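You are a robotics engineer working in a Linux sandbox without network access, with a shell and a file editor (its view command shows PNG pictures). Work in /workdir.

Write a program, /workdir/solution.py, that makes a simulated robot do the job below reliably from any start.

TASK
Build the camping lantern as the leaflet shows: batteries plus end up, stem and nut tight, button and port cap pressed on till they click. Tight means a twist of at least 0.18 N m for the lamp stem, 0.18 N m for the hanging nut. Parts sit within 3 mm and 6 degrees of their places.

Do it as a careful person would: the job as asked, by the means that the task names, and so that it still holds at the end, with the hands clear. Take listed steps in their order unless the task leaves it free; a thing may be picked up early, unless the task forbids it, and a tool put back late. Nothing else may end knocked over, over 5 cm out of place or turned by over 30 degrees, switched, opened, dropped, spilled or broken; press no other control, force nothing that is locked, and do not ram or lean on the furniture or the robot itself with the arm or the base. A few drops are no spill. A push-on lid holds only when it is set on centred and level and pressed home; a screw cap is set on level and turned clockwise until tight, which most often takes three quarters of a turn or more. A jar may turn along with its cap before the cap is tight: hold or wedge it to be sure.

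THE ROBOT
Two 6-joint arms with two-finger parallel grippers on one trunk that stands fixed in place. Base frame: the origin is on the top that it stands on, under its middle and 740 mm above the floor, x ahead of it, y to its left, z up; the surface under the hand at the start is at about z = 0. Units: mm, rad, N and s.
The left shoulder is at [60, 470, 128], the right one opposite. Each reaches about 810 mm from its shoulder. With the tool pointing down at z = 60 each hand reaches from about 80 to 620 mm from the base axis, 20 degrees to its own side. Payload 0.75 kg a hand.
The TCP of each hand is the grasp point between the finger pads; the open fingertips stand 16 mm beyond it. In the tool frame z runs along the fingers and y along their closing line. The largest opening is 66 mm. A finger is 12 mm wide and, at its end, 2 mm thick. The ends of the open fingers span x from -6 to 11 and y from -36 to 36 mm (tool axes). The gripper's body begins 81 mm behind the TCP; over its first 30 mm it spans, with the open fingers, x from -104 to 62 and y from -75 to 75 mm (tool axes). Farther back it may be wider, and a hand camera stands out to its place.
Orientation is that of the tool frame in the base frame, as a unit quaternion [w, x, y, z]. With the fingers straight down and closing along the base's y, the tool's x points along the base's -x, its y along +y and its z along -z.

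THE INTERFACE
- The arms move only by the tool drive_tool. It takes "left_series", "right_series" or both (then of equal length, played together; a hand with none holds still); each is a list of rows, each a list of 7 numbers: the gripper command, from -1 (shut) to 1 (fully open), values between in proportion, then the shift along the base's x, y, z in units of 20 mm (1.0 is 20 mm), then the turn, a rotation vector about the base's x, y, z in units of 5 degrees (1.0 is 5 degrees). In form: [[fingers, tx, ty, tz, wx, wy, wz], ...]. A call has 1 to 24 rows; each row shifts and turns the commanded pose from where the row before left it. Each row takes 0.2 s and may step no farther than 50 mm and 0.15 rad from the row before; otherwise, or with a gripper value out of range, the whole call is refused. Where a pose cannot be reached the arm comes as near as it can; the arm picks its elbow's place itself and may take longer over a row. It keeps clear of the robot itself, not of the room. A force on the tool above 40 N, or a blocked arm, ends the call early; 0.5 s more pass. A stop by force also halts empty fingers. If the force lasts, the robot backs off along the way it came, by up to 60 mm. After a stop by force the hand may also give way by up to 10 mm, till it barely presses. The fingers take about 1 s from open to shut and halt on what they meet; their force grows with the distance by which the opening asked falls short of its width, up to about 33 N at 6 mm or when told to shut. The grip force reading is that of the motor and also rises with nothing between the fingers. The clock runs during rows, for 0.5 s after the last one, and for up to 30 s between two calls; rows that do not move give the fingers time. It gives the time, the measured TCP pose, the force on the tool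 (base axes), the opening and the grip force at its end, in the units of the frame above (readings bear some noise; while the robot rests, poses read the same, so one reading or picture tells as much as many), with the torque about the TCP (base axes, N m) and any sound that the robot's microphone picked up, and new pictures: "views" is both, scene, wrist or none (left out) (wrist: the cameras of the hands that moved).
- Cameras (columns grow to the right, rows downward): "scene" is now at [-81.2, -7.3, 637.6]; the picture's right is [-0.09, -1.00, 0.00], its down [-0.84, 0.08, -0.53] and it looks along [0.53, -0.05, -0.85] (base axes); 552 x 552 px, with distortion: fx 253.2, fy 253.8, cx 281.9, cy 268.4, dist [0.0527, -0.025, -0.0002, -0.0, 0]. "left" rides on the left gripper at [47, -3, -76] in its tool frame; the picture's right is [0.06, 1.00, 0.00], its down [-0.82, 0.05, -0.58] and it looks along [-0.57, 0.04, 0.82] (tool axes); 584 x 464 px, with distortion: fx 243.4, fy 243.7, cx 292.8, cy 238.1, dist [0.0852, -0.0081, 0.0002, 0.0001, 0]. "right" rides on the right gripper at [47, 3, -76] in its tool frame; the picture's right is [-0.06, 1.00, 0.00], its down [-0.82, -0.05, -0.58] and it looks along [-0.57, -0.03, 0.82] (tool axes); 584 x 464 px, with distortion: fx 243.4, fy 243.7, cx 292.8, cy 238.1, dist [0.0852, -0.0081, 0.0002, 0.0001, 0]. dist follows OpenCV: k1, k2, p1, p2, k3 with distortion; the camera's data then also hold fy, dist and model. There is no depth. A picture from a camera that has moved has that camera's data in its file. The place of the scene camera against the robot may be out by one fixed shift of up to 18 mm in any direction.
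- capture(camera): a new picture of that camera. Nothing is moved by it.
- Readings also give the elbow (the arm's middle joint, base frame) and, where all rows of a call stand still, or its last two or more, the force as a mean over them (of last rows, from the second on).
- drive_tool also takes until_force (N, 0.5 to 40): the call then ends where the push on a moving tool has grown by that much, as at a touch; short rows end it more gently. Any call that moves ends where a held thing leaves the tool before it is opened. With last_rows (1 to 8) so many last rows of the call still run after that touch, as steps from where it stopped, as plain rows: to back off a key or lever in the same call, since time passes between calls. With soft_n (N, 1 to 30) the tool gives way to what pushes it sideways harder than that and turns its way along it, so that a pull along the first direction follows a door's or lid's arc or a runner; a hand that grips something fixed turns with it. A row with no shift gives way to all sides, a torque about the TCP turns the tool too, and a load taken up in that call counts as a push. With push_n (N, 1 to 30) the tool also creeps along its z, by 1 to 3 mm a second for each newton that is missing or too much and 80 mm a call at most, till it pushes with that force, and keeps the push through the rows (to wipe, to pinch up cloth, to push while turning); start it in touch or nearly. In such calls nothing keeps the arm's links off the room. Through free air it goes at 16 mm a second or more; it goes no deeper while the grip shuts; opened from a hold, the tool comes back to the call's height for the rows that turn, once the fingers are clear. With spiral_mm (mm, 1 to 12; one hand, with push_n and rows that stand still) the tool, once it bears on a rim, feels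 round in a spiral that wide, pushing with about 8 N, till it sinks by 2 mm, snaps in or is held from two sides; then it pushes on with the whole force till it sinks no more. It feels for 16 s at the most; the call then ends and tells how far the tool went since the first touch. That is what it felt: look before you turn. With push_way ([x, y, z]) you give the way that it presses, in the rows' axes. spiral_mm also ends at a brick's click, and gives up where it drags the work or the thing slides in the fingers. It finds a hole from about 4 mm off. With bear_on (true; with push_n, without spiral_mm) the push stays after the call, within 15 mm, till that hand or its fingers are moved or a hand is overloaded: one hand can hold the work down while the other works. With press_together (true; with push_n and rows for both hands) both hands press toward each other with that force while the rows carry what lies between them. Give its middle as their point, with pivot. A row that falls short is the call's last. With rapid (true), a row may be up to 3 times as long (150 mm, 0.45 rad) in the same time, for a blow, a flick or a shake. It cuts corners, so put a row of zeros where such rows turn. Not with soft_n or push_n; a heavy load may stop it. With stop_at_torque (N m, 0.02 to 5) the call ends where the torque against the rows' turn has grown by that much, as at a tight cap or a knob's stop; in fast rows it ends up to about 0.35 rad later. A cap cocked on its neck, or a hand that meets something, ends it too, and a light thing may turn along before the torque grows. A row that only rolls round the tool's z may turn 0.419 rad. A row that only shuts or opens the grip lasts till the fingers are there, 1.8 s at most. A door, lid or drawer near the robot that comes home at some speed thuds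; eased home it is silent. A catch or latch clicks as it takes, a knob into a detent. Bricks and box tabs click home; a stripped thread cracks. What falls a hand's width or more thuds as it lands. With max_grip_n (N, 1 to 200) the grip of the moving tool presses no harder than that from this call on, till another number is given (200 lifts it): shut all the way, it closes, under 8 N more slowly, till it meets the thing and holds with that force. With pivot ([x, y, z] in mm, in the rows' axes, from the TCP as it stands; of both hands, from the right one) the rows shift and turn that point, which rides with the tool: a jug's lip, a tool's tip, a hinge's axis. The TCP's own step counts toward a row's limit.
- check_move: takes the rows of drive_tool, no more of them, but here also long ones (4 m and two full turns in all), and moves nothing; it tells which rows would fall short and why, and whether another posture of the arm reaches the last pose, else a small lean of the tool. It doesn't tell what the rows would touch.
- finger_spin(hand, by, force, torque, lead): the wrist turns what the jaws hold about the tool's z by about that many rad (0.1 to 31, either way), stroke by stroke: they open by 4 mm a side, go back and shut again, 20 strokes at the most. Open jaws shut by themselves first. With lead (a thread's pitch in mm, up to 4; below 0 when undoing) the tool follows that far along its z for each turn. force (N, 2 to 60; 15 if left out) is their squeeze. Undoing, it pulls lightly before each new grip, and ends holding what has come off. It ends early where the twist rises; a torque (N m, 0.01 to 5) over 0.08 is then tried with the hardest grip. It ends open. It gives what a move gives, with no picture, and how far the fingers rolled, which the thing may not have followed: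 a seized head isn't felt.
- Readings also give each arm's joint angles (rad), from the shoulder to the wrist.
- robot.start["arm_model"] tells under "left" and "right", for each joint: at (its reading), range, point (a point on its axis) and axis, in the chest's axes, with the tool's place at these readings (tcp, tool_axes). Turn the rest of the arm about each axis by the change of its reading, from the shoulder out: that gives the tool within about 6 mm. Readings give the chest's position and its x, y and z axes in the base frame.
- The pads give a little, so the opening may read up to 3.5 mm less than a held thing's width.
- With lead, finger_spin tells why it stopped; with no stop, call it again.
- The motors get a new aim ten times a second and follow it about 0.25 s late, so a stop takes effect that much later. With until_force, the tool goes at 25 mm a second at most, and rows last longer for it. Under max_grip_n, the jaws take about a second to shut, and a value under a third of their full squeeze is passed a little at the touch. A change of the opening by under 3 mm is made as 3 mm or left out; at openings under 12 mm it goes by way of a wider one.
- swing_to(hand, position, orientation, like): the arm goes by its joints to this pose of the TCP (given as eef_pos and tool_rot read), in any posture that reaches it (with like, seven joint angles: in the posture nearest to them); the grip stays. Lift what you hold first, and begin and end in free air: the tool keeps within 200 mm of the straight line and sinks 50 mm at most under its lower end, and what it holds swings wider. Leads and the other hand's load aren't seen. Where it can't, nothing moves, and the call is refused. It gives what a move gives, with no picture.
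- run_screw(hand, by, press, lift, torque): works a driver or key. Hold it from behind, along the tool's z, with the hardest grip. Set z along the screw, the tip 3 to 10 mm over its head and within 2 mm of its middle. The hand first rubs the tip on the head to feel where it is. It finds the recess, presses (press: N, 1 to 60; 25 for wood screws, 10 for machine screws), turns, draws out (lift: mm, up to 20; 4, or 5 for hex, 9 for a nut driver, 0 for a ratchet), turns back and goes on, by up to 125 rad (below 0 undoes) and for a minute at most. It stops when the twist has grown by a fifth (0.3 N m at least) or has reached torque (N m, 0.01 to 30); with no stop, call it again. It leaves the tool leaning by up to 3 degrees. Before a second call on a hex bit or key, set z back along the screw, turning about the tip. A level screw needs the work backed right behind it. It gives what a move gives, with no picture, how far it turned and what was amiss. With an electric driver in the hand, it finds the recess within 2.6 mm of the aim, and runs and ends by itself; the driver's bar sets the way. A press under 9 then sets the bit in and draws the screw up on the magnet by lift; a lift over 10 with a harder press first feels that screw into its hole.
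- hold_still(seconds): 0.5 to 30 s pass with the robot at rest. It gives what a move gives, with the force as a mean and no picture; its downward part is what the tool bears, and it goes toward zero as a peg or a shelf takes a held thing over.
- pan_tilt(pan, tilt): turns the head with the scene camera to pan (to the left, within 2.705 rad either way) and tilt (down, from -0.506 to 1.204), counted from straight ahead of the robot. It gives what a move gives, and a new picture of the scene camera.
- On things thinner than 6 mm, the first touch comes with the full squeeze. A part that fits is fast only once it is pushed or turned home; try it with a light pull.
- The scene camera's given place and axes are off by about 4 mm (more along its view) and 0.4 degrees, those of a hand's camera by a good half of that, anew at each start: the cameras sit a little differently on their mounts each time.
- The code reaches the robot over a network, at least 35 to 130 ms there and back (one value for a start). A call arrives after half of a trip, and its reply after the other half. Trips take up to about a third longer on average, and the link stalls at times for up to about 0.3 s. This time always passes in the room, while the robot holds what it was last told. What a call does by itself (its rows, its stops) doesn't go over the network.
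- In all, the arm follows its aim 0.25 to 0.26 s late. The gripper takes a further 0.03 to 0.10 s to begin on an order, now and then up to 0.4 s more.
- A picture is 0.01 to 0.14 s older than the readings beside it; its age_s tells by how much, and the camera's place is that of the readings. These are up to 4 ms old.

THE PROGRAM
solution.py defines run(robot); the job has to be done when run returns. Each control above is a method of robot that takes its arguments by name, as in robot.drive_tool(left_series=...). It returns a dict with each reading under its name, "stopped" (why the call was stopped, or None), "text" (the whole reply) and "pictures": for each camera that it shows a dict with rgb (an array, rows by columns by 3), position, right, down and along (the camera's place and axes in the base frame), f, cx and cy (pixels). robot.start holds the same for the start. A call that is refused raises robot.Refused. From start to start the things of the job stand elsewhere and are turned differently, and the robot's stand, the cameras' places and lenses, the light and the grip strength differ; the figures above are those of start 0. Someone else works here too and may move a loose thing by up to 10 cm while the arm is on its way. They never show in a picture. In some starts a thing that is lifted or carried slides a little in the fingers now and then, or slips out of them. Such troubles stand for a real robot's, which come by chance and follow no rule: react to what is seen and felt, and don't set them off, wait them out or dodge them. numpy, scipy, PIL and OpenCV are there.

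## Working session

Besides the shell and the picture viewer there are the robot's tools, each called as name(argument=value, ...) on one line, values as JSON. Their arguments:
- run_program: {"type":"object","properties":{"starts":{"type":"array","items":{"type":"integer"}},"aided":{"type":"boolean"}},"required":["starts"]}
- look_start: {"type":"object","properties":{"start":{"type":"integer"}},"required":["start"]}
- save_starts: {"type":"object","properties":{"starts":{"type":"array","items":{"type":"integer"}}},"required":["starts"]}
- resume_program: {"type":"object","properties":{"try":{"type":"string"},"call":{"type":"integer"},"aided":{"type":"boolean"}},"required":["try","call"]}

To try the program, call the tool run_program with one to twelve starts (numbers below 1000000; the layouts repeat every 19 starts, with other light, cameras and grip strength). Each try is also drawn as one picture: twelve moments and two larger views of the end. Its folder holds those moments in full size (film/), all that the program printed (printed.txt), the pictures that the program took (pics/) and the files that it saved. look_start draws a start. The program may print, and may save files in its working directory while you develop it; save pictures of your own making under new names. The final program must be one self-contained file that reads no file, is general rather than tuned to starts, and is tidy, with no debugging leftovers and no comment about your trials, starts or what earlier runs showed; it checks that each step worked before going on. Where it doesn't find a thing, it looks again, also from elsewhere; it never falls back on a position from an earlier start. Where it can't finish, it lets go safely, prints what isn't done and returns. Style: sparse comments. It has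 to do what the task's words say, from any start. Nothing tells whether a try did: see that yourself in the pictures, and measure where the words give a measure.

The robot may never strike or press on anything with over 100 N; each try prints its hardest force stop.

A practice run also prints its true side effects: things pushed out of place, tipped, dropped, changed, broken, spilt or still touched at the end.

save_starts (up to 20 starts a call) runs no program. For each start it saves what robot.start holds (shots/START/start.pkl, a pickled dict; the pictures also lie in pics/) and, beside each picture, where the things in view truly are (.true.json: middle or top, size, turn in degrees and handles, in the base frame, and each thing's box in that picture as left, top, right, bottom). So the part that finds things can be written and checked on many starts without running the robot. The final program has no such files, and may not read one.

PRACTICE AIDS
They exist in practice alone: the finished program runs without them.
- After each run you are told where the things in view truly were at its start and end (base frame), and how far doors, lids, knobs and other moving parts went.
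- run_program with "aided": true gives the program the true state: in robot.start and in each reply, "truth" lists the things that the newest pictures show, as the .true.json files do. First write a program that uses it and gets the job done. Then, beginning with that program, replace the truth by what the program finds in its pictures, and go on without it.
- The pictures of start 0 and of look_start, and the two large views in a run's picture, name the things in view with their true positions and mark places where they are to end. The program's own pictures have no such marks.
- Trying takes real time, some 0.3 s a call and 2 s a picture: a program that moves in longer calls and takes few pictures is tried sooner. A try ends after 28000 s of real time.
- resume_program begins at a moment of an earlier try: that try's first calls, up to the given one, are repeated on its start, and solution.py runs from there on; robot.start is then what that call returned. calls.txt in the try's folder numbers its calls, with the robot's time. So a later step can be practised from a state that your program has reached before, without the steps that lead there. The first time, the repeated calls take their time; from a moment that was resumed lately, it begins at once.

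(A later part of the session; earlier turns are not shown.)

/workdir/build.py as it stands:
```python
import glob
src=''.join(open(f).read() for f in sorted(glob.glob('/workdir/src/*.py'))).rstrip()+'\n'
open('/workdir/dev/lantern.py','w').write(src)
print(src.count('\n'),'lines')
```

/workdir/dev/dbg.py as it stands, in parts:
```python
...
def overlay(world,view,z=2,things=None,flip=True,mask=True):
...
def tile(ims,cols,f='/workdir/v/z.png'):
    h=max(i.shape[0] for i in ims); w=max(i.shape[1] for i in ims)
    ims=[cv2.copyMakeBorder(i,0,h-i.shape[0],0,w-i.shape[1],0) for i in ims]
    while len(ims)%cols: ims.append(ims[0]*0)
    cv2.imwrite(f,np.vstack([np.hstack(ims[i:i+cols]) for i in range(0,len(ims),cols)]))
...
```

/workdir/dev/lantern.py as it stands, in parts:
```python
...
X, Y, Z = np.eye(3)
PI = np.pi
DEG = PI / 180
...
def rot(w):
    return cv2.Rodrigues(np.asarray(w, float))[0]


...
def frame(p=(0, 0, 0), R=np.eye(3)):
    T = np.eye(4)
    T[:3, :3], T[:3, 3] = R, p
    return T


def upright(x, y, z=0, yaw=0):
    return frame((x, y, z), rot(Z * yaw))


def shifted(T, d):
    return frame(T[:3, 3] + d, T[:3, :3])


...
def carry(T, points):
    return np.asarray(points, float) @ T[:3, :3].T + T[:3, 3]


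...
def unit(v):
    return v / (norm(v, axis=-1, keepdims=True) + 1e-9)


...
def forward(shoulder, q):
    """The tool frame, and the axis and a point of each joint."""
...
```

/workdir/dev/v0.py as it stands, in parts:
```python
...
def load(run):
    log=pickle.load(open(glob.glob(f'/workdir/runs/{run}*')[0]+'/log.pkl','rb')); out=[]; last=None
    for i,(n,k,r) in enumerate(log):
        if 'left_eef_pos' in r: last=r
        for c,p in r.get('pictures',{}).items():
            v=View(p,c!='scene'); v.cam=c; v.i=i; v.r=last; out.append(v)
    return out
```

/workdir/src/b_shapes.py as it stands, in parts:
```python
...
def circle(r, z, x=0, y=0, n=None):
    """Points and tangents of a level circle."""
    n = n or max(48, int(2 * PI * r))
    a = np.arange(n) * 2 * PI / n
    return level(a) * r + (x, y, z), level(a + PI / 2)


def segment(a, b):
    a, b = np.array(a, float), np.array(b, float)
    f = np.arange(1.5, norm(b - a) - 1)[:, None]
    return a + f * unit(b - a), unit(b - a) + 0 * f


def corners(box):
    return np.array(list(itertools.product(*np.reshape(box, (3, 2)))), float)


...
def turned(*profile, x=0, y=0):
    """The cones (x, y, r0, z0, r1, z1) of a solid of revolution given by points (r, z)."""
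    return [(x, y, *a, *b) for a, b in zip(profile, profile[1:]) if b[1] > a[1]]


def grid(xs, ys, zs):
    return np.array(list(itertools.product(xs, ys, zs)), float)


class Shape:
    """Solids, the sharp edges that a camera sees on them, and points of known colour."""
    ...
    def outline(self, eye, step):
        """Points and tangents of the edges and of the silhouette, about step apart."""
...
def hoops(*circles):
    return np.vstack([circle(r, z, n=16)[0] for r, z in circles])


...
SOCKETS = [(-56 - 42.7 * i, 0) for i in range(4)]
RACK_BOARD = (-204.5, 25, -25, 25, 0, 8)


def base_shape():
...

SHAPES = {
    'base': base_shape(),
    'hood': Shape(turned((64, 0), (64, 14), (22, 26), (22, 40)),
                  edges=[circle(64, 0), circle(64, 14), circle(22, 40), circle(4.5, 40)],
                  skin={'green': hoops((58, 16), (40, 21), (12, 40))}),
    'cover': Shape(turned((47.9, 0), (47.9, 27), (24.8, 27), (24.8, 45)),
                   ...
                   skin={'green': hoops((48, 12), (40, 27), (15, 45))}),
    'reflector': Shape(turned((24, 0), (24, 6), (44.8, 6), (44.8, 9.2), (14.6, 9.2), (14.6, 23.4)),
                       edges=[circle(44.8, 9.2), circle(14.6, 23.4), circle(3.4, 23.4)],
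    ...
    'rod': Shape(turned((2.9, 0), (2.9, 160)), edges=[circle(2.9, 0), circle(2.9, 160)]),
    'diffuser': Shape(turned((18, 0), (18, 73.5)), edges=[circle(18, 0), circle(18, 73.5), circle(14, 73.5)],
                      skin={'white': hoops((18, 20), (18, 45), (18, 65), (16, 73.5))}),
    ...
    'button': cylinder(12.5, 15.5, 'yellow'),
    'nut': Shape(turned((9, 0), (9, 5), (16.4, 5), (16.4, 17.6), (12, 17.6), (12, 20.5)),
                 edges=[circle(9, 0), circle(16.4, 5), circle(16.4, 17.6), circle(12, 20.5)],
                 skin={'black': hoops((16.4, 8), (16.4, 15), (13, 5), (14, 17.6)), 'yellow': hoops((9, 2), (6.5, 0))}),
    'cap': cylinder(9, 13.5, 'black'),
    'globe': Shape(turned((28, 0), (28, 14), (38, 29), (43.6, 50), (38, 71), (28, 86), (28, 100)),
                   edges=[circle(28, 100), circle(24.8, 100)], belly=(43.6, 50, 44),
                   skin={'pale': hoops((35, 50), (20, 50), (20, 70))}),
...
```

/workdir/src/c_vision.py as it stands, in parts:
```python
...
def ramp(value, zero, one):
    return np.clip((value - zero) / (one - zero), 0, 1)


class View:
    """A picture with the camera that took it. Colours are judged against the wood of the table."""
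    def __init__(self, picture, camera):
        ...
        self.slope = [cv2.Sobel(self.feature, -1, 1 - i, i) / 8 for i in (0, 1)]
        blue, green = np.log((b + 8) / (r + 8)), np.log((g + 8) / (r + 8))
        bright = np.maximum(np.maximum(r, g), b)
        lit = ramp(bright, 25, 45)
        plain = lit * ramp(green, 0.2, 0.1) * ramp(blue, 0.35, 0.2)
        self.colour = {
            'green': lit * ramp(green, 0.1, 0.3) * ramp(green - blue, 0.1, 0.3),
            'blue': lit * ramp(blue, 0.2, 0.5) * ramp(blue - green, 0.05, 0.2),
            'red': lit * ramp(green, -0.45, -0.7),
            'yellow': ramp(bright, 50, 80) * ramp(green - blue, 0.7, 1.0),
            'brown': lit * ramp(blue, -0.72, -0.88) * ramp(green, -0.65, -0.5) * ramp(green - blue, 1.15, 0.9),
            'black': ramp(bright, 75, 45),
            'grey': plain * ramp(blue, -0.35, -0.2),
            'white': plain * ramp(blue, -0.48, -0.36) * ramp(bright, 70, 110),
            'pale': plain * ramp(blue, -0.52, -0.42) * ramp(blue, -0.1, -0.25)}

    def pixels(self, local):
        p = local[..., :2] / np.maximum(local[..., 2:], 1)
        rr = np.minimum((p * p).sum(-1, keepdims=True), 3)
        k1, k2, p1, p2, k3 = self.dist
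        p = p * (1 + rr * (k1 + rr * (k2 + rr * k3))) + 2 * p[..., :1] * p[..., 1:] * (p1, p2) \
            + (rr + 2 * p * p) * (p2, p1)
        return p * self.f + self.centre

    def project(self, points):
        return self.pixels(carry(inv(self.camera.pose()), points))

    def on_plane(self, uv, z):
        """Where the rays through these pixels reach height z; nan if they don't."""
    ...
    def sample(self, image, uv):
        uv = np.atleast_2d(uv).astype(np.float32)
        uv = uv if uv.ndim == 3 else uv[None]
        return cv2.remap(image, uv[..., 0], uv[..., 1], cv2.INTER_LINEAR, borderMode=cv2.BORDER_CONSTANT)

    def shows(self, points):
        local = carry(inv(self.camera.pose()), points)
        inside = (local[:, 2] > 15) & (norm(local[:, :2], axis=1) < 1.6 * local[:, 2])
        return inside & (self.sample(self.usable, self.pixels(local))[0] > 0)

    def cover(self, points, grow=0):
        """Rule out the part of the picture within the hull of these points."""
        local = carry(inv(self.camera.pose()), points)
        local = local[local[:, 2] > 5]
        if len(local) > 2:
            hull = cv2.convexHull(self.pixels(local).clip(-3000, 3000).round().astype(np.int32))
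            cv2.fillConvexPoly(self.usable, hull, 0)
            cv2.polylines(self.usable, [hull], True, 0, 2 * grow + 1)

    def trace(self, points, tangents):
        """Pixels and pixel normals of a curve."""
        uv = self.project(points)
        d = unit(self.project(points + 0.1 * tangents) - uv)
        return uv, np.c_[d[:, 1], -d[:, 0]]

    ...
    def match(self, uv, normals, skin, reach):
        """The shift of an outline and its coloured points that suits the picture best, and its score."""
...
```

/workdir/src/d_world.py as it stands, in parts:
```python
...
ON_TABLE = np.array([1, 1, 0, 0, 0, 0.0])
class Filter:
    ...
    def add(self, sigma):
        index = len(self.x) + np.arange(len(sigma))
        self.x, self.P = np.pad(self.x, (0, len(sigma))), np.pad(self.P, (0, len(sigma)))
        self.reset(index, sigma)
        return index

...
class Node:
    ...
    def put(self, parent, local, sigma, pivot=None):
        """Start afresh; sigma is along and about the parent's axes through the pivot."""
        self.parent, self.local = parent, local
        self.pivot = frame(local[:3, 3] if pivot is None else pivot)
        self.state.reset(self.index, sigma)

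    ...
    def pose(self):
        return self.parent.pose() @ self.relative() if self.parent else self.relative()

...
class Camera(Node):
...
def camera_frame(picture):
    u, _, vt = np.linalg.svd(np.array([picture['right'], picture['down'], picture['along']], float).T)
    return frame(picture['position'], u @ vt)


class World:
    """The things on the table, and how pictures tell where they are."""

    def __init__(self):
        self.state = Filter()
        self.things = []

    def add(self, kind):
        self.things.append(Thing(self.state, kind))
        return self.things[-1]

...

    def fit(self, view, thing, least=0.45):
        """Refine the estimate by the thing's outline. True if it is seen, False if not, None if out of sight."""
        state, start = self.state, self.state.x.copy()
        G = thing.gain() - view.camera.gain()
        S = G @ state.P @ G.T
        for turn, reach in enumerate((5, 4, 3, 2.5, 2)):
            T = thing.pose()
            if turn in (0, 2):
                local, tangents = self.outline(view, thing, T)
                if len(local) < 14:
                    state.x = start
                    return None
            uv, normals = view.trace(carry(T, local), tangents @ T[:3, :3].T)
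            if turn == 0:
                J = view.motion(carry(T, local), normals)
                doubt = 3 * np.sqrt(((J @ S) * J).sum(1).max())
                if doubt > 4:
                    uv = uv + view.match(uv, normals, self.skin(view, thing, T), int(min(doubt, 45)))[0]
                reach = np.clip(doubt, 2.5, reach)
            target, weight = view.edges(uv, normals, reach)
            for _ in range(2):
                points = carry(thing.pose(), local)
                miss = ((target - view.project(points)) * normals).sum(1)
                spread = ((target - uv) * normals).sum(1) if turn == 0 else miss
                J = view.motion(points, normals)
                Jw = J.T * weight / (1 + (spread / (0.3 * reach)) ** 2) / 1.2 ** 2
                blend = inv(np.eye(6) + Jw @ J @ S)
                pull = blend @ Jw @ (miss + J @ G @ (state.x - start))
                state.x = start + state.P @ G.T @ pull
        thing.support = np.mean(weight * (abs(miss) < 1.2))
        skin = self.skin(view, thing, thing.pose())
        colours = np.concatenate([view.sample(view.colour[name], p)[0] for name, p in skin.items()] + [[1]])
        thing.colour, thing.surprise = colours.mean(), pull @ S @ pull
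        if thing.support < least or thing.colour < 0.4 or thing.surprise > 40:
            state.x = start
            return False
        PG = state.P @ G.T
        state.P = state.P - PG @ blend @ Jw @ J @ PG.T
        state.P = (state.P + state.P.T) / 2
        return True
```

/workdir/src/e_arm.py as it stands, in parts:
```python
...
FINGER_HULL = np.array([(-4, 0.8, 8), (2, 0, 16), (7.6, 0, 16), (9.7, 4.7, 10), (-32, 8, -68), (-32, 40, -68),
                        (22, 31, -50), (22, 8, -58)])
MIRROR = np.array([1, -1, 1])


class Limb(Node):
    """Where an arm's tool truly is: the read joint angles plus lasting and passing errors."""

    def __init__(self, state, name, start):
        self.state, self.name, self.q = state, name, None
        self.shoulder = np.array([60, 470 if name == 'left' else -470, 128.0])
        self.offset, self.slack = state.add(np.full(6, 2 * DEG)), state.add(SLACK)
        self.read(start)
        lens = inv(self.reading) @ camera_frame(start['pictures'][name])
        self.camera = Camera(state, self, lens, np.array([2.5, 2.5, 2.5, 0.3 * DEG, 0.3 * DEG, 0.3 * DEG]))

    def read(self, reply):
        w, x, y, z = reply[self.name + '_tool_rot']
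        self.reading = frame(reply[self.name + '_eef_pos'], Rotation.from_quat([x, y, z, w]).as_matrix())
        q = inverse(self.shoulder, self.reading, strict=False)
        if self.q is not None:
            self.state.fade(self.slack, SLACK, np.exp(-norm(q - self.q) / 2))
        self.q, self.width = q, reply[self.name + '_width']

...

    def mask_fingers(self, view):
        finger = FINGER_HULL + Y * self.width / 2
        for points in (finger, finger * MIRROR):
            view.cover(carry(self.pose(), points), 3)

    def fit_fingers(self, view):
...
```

```bash
cd /workdir; python - <<'E'
s=open('src/b_shapes.py').read()
s=s.replace("""    'nut': Shape(turned((9, 0), (9, 5), (16.4, 5), (16.4, 17.6), (12, 17.6), (12, 20.5)),
                 edges=[circle(9, 0), circle(16.4, 5), circle(16.4, 17.6), circle(12, 20.5)],
                 skin={'black': hoops((16.4, 8), (16.4, 15), (13, 5), (14, 17.6)), 'yellow': hoops((9, 2), (6.5, 0))}),
""","""    'nut': Shape(turned((9.2, 0), (9.2, 5.7), (16.4, 5.7), (16.4, 18.4), (12, 18.4), (12, 21.3)),
                 edges=[circle(9.2, 0), circle(16.4, 5.7), circle(16.4, 18.4), circle(12, 21.3)],
                 skin={'black': hoops((16.4, 9), (16.4, 15), (13, 5.7), (14, 18.4)), 'yellow': hoops((9.2, 2), (6.5, 0))}),
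""")
s=s.replace("""SHAPES = {
""","""SHAPES = {
    'leaflet': Shape(boxes=[LEAFLET], edges=[segment((0, y, 0), (0, y, 150)) for y in (-211, 211)]
                     + [segment((0, -211, 0), (0, 211, 0))], skin={'grey': grid([0], np.linspace(-204, 204, 30), (6, 12))}),
""")
s=s.replace("RACK_BOARD = (-204.5, 25, -25, 25, 0, 8)\n","RACK_BOARD = (-204.5, 25, -25, 25, 0, 8)\nLEAFLET = (0, 2, -211, 211, 0, 300)\n")
s=s.replace("54.4 *","54.2 *").replace("belly=(43.6, 50, 44)","belly=(43.7, 50.5, 42)")
open('src/b_shapes.py','w').write(s)
s=open('src/d_world.py').read()
s=s.replace("def fit(self, view, thing, least=0.45):","def fit(self, view, thing, within=45):").replace("int(min(doubt, 45))","int(min(doubt, within))").replace("thing.support < least","thing.support < (0.3 if thing.shape.belly else 0.45)")
s=s.rstrip()+'''

    def prospects(self, view, thing, rest):
        """Places on the table where the thing's colour shows and no other thing accounts for it."""
        colour, patch = next(iter(thing.shape.skin.items()))
        free = view.usable.copy()
        for other in self.things:
            if other.known and other is not thing and not other.shape.belly:
                view.cover(carry(other.pose(), other.shape.cloud), 1, free)
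        spots = TABLE + Z * carry(rest, patch)[:, 2].mean()
        amount = view.sample(view.colour[colour] * free, view.project(spots))
        amount = amount * view.shows(spots.reshape(-1, 3)).reshape(amount.shape)
        if thing.kind == 'leaflet':
            wood = view.sample(view.colour['wood'], view.project(spots))
            amount[4:] *= wood[:-4]
            amount = cv2.blur(amount, (100, 15))
        else:
            amount = cv2.GaussianBlur(amount, (0, 0), np.clip(thing.shape.span * 0.75, 6, 45) / 4)
        peak = (amount == cv2.dilate(amount, np.ones((7, 7)))) & (amount > 0.02)
        return spots[peak][np.argsort(-amount[peak])]

    def rate(self, view, thing, T):
        """How well the thing near T suits the picture, and the pose that suits best."""
        local, tangents = self.outline(view, thing, T)
        skin = self.skin(view, thing, T)
        if len(local) < 14 or not skin:
            return 0, T
        middle = carry(T, [next(iter(thing.shape.skin.values())).mean(0)])
        reach = (6 + 0.3 * thing.shape.span) * view.f[0] / norm(middle - view.camera.at)
        shift, score = view.match(*view.trace(carry(T, local), tangents @ T[:3, :3].T), skin, int(min(reach, 30)) + 2)
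        if thing.kind != 'leaflet':
            hull = cv2.convexHull(view.project(carry(T, thing.shape.cloud)).astype(np.float32))[:, 0] + shift
            around = hull + 4 * unit(hull - hull.mean(0))
            score -= 0.5 * view.sample(view.colour[next(iter(thing.shape.skin))], around).mean()
        moved = view.on_plane(view.project(middle) + shift, middle[0, 2]) - middle
        return (score, shifted(T, moved[0])) if np.isfinite(moved).all() else (0, T)

    def search(self, view, thing, rests, near=None, within=np.inf):
        """Look for the thing on the table, resting in one of the given ways."""
        before = thing.parent, thing.local, thing.pivot, self.state.x.copy(), self.state.P.copy()
        patch = next(iter(thing.shape.skin.values())).mean(0)
        spots = [p for p in self.prospects(view, thing, rests[0]) if near is None or norm((p - near)[:2]) < within]
        rated = [self.rate(view, thing, shifted(rest, (spot - carry(rest, patch)) * (1, 1, 0)))
                 for spot in spots[:4 if len(rests) > 12 else 10] for rest in rests]
        for thing.score, T in sorted(rated, key=lambda r: -r[0])[:3]:
            if thing.score > 0.4:
                thing.put(None, T, np.array([30, 30, 0, 0, 0, 0.2 * (len(rests) > 1)]), carry(T, thing.shape.middle))
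                if self.fit(view, thing, within=3):
                    thing.known = True
                    return True
        thing.parent, thing.local, thing.pivot, self.state.x, self.state.P = before
        return False


TABLE = grid(np.arange(-100, 700, 4), np.arange(-680, 680, 4), [0]).reshape(200, -1, 3)


def standing(kind):
    """The ways in which a thing of this kind can stand on the table."""
    if kind == 'leaflet':
        return [frame(R=rot(Z * yaw * DEG) @ rot(Y * 35 * DEG)) for yaw in range(-36, 37, 4)]
    return [upright(0, 0, 0, yaw * DEG) for yaw in range(0, 360, {'base': 15, 'rack': 8}.get(kind, 360))]


def lying(kind):
    r = SHAPES[kind].radius
    return [frame(Z * r, rot(Z * yaw * DEG) @ rot(Y * PI / 2)) for yaw in range(0, 360, 20)]


'''
open('src/d_world.py','w').write(s)
s=open('src/c_vision.py').read()
s=s.replace("def cover(self, points, grow=0):","def cover(self, points, grow, mask=None):").replace("""            cv2.fillConvexPoly(self.usable, hull, 0)
            cv2.polylines(self.usable, [hull], True, 0, 2 * grow + 1)""","""            mask = self.usable if mask is None else mask
            cv2.fillConvexPoly(mask, hull, 0)
            cv2.polylines(mask, [hull], True, 0, 2 * grow + 1)""")
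s=s.replace("""            'black':""","""            'wood': lit * ramp(abs(blue + 0.58), 0.25, 0.15) * ramp(abs(green + 0.22), 0.15, 0.08),
            'black':""")
s=s.replace("""        local = carry(inv(self.camera.pose()), points)
        inside = (local[:, 2] > 15) & (norm(local[:, :2], axis=1) < 1.6 * local[:, 2])
        return inside & (self.sample(self.usable, self.pixels(local))[0] > 0)""","""        local = carry(inv(self.camera.pose()), points)
        u, v = self.pixels(local).round().astype(int).clip(0, np.array(self.usable.shape[::-1]) - 1).T
        return (local[:, 2] > 15) & (norm(local[:, :2], axis=1) < 1.6 * local[:, 2]) & (self.usable[v, u] > 0)""")
s=s.replace("'red': lit * ramp(green, -0.45, -0.7)","'red': lit * ramp(green, -0.4, -0.6)")
open('src/c_vision.py','w').write(s)

s=open('src/e_arm.py').read()
s=s.replace('''MIRROR = np.array([1, -1, 1])
''','''MIRROR = np.array([1, -1, 1])
FINGER_BOXES = np.array([(-5, 10, 0, 6, 6, 16), (-10, 14, 1, 13, -8, 6), (-17, 18, 2, 21, -27, -8),
                         (-27, 23, 4, 32, -81, -27)], float).reshape(-1, 3, 2)
HAND_BOXES = np.array([(-22, 18, -76, 76, -108, -81), (-45, 15, -22, 22, -140, -85), (-130, -45, -25, 25, -140, -85),
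                       (15, 62, -14, 14, -102, -72), (-42, 42, -42, 42, -235, -140)], float).reshape(-1, 3, 2)
FIXTURES = [Shape(turned((r, z0), (r, z1), x=x, y=y), edges=[circle(r, z1, x, y)]).cloud
            for x, y, r, z0, z1 in [(0, 0, 52, 0, 40), (0, 0, 36, 40, 400)]
            + [(x, y, *size) for y in (-470, 470) for x, *size in ((60, 108, 0, 15), (60, 75, 15, 100), (-80, 65, 0, 75))]]


def hand_boxes(width):
    finger = FINGER_BOXES + Y[:, None] * width / 2
    return np.vstack([finger, np.sort(finger * MIRROR[:, None]), HAND_BOXES])
''')
s=s.replace('''    def mask_fingers(self, view):
        finger = FINGER_HULL + Y * self.width / 2
        for points in (finger, finger * MIRROR):
            view.cover(carry(self.pose(), points), 3)
''','''    def pieces(self):
        """Point sets whose hulls make up the arm."""
        tool, _, joints = forward(self.shoulder, self.q + self.error)
        ball = corners((-28, 28) * 3)
        links = [np.vstack([a + (b - a) * f + ball for f in (t, t + 0.25)])
                 for a, b in (joints[1:3], joints[2:4]) for t in (0, 0.25, 0.5, 0.75)]
        return links + [carry(tool, corners(box)) for box in hand_boxes(self.width)]

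    def mask(self, view):
        if view.camera is self.camera:
            finger = FINGER_HULL + Y * self.width / 2
            for points in (finger, finger * MIRROR):
                view.cover(carry(self.pose(), points), 3)
        else:
            for points in self.pieces():
                view.cover(points, 2)
''')
open('src/e_arm.py','w').write(s)
E
python build.py; cat > /tmp/t.py <<'E'
import sys; sys.path.insert(0,'/workdir/dev')
from dbg import *; import time
ims=[]
for s in map(int,sys.argv[1:]) if len(sys.argv)>1 else range(19):
    t0=time.time(); st=pickle.load(open(f'/workdir/shots/{s}/start.pkl','rb')); p=st['pictures']['scene']; tr=json.load(open(f'/workdir/shots/{s}/pics/000_scene.true.json'))['things']
    w=World(); c=Camera(w.state,None,camera_frame(p),np.array([10,10,10,.008,.008,.008])); v=View(p,c)
    for h in('left','right'): Limb(w.state,h,st).mask(v)
    for f in FIXTURES: v.cover(f,3)
    o=[]
    for k in ['leaflet','base','hood','cover','rack','stem','reflector','diffuser']+['battery']*4+['seal','nut','button','cap','globe']:
        t=w.add(k)
        if k=='stem': t.put(w.things[4],upright(0,0,8),ON_TABLE*2); t.known=True; ok=w.fit(v,t); t.score=0
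        else: ok=w.search(v,t,lying(k) if k=='nut' else standing(k))
        e=min([norm((t.middle-x['centre'])[:2]) for x in tr if k in x['name']]+[999])
        o.append(f"{k[:4]} {getattr(t,'score',0):.2f}/{getattr(t,'support',0):.2f}"+(f'({e:.0f})' if 25<e<999 else '') if ok else f"!!{k[:4]} {getattr(t,'score',0):.2f}/{getattr(t,'support',0):.2f}")
    print(s,'%.0fs'%(time.time()-t0),' '.join(o)); ims.append(overlay(w,v,2,flip=False)[260:840,100:1020])
tile(ims[:6],2)
E
python /tmp/t.py
```

```text
728 lines
0 3s !!leaf 0.55/0.06 base 0.77/0.78 hood 0.84/0.74 cove 0.83/0.78 rack 0.70/0.65 !!stem 0.00/0.50 refl 0.84/0.86 !!diff 0.29/0.00 batt 0.72/0.92 batt 0.68/0.81 batt 0.66/0.90 batt 0.66/0.90 seal 0.68/0.85 !!nut 0.25/0.00 butt 0.85/0.83 cap 0.79/0.51 glob 0.57/0.39
1 2s !!leaf 0.70/0.28 base 0.72/0.82 hood 0.65/0.84 cove 0.84/0.75 rack 0.58/0.60 !!stem 0.00/0.55 refl 0.87/0.89 diff 0.79/0.84 batt 0.70/0.93 batt 0.70/0.90 batt 0.67/0.87 batt 0.69/0.93 seal 0.71/0.91 nut 0.67/0.74 butt 0.83/0.95 cap 0.68/0.86 !!glob 0.15/0.00
2 3s leaf 0.88/0.94 base 0.79/0.78 hood 0.86/0.69 cove 0.83/0.76 rack 0.55/0.48 !!stem 0.00/0.00 refl 0.87/0.88 diff 0.81/0.85 batt 0.71/0.96 batt 0.70/0.95 !!batt 0.13/0.00 !!batt 0.13/0.00 seal 0.78/0.91 nut 0.55/0.65 butt 0.86/0.95 cap 0.71/0.86 glob 0.55/0.38
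3 3s !!leaf 0.59/0.29 base 0.78/0.84 hood 0.85/0.80 cove 0.84/0.78 rack 0.56/0.67 !!stem 0.00/0.45 refl 0.90/0.93 diff 0.57/0.68(196) batt 0.69/0.93 batt 0.69/0.91 batt 0.68/0.89 batt 0.51/0.96 seal 0.82/0.76 nut 0.69/0.76 butt 0.86/0.67 cap 0.68/0.85 glob 0.55/0.45
4 3s leaf 0.90/0.83 base 0.80/0.87 hood 0.86/0.82 cove 0.84/0.85 rack 0.51/0.65 stem 0.00/0.83 refl 0.90/0.93 diff 0.66/0.76 batt 0.78/0.96 batt 0.77/0.97 batt 0.73/0.86 batt 0.71/0.90 seal 0.86/0.95 nut 0.69/0.71 butt 0.89/0.87 cap 0.81/0.92 glob 0.58/0.40
5 3s !!leaf 0.57/0.28 base 0.80/0.87 hood 0.86/0.77 cove 0.83/0.80 rack 0.53/0.60 !!stem 0.00/0.00 refl 0.86/0.87 diff 0.81/0.82 batt 0.76/0.96 batt 0.72/0.96 batt 0.68/0.91 batt 0.67/0.87 seal 0.81/0.74 nut 0.70/0.75 butt 0.88/0.97 cap 0.52/0.80 !!glob 0.17/0.00
6 3s !!leaf 0.59/0.26 base 0.79/0.86 hood 0.87/0.73 cove 0.85/0.79 rack 0.57/0.64 !!stem 0.00/0.47 refl 0.89/0.92 diff 0.82/0.90 batt 0.77/0.97 batt 0.77/0.97 batt 0.73/0.96 batt 0.66/0.92 seal 0.79/0.92 nut 0.64/0.69 butt 0.84/0.87 cap 0.71/0.87 !!glob 0.34/0.00
7 3s leaf 0.81/0.90 base 0.72/0.81 hood 0.79/0.63 cove 0.84/0.81 rack 0.50/0.55 !!stem 0.00/0.00 refl 0.88/0.89 diff 0.70/0.77 batt 0.73/0.89 batt 0.68/0.92 batt 0.66/0.83 !!batt 0.13/0.00 seal 0.76/0.91 nut 0.64/0.75 butt 0.86/0.74 cap 0.68/0.86 !!glob 0.15/0.00
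8 3s leaf 0.77/0.79 base 0.85/0.85 hood 0.85/0.77 cove 0.84/0.81 !!rack 0.69/0.00 !!stem 0.00/0.00 refl 0.84/0.87 diff 0.54/0.72 batt 0.73/0.86 batt 0.69/0.81 batt 0.67/0.86 batt 0.65/0.92 seal 0.79/0.83 nut 0.71/0.75 butt 0.86/0.84 cap 0.64/0.75 !!glob 0.08/0.00
9 3s leaf 0.85/0.89 base 0.75/0.85 hood 0.82/0.81 cove 0.84/0.88 rack 0.50/0.59 stem 0.00/0.90 refl 0.90/0.92 diff 0.82/0.83 batt 0.78/0.96 batt 0.73/0.93 batt 0.72/0.92 !!batt 0.01/0.00 seal 0.86/0.72 nut 0.68/0.79 butt 0.86/0.86 cap 0.76/0.85 glob 0.41/0.47
10 3s leaf 0.81/0.89 base 0.81/0.87 hood 0.76/0.85 cove 0.82/0.80 rack 0.46/0.61 stem 0.00/0.78(26) refl 0.88/0.92 diff 0.82/0.94 batt 0.79/0.98 batt 0.77/0.94 batt 0.76/0.97(26) batt 0.69/0.91 seal 0.87/0.90 nut 0.68/0.75 butt 0.91/0.88 cap 0.76/0.83 glob 0.53/0.44
11 3s leaf 0.85/0.94 base 0.83/0.86 hood 0.87/0.77 cove 0.83/0.77 rack 0.51/0.47 !!stem 0.00/0.19 refl 0.87/0.88 diff 0.73/0.86 batt 0.68/0.95 batt 0.68/0.95 !!batt 0.04/0.00 !!batt 0.04/0.00 seal 0.77/0.93 nut 0.67/0.72 butt 0.79/0.95 cap 0.79/0.85 glob 0.53/0.37
12 3s leaf 0.82/0.94 base 0.79/0.84 hood 0.87/0.77 cove 0.83/0.82 rack 0.56/0.58 !!stem 0.00/0.36 refl 0.87/0.90 diff 0.79/0.91 batt 0.76/0.97 batt 0.74/0.96 batt 0.71/0.94 batt 0.71/0.84 !!seal 0.00/0.00 nut 0.72/0.77 butt 0.86/0.86 cap 0.82/0.89 glob 0.59/0.42
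13 3s !!leaf 0.56/0.09 base 0.79/0.85 hood 0.87/0.76 cove 0.84/0.82 rack 0.50/0.59 !!stem 0.00/0.00 refl 0.82/0.82 diff 0.85/0.87 batt 0.79/0.96 batt 0.74/0.95 batt 0.72/0.94 batt 0.68/0.79 seal 0.78/0.91 nut 0.62/0.67 butt 0.84/0.95 cap 0.64/0.72 glob 0.62/0.42
14 3s leaf 0.88/0.91 base 0.75/0.82 hood 0.86/0.71 cove 0.83/0.79 rack 0.50/0.62 !!stem 0.00/0.44 refl 0.85/0.85 diff 0.79/0.84 batt 0.70/0.89 batt 0.69/0.92 batt 0.68/0.84 !!batt 0.18/0.00 seal 0.74/0.88 nut 0.58/0.75 butt 0.89/0.73 cap 0.74/0.88 glob 0.61/0.46
15 3s !!leaf 0.58/0.10 base 0.78/0.85 hood 0.87/0.73 cove 0.84/0.80 rack 0.56/0.63 !!stem 0.00/0.48 refl 0.81/0.83 diff 0.79/0.87 batt 0.75/0.94 batt 0.68/0.93 batt 0.64/0.77 !!batt 0.02/0.00 seal 0.78/0.95 nut 0.75/0.80 butt 0.82/0.88 cap 0.71/0.84 glob 0.57/0.46
16 3s leaf 0.85/0.94 base 0.72/0.89 hood 0.86/0.82 cove 0.83/0.84 rack 0.48/0.61 !!stem 0.00/0.29 refl 0.87/0.90 diff 0.79/0.83 batt 0.78/0.94 batt 0.73/0.93 batt 0.71/0.91 batt 0.70/0.91 !!seal 0.00/0.00 nut 0.58/0.71 butt 0.87/0.89 cap 0.78/0.83 glob 0.56/0.50
17 3s !!leaf 0.78/0.00 base 0.83/0.86 hood 0.79/0.84 cove 0.83/0.81 rack 0.54/0.67 !!stem 0.00/0.43 refl 0.90/0.95 !!diff 0.35/0.38 batt 0.79/0.96 batt 0.79/0.97 batt 0.71/0.87 batt 0.67/0.88 seal 0.84/0.82 nut 0.46/0.48 butt 0.85/0.96 cap 0.76/0.85 glob 0.57/0.54
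18 3s !!leaf 0.59/0.17 base 0.78/0.84 hood 0.87/0.81 cove 0.84/0.81 rack 0.47/0.53 !!stem 0.00/0.41 refl 0.87/0.91 diff 0.84/0.86 batt 0.75/0.96 batt 0.74/0.96 batt 0.72/0.92 batt 0.70/0.93 seal 0.83/0.95 !!nut 0.35/0.00 !!butt 0.39/0.68 cap 0.73/0.85 glob 0.55/0.44
```

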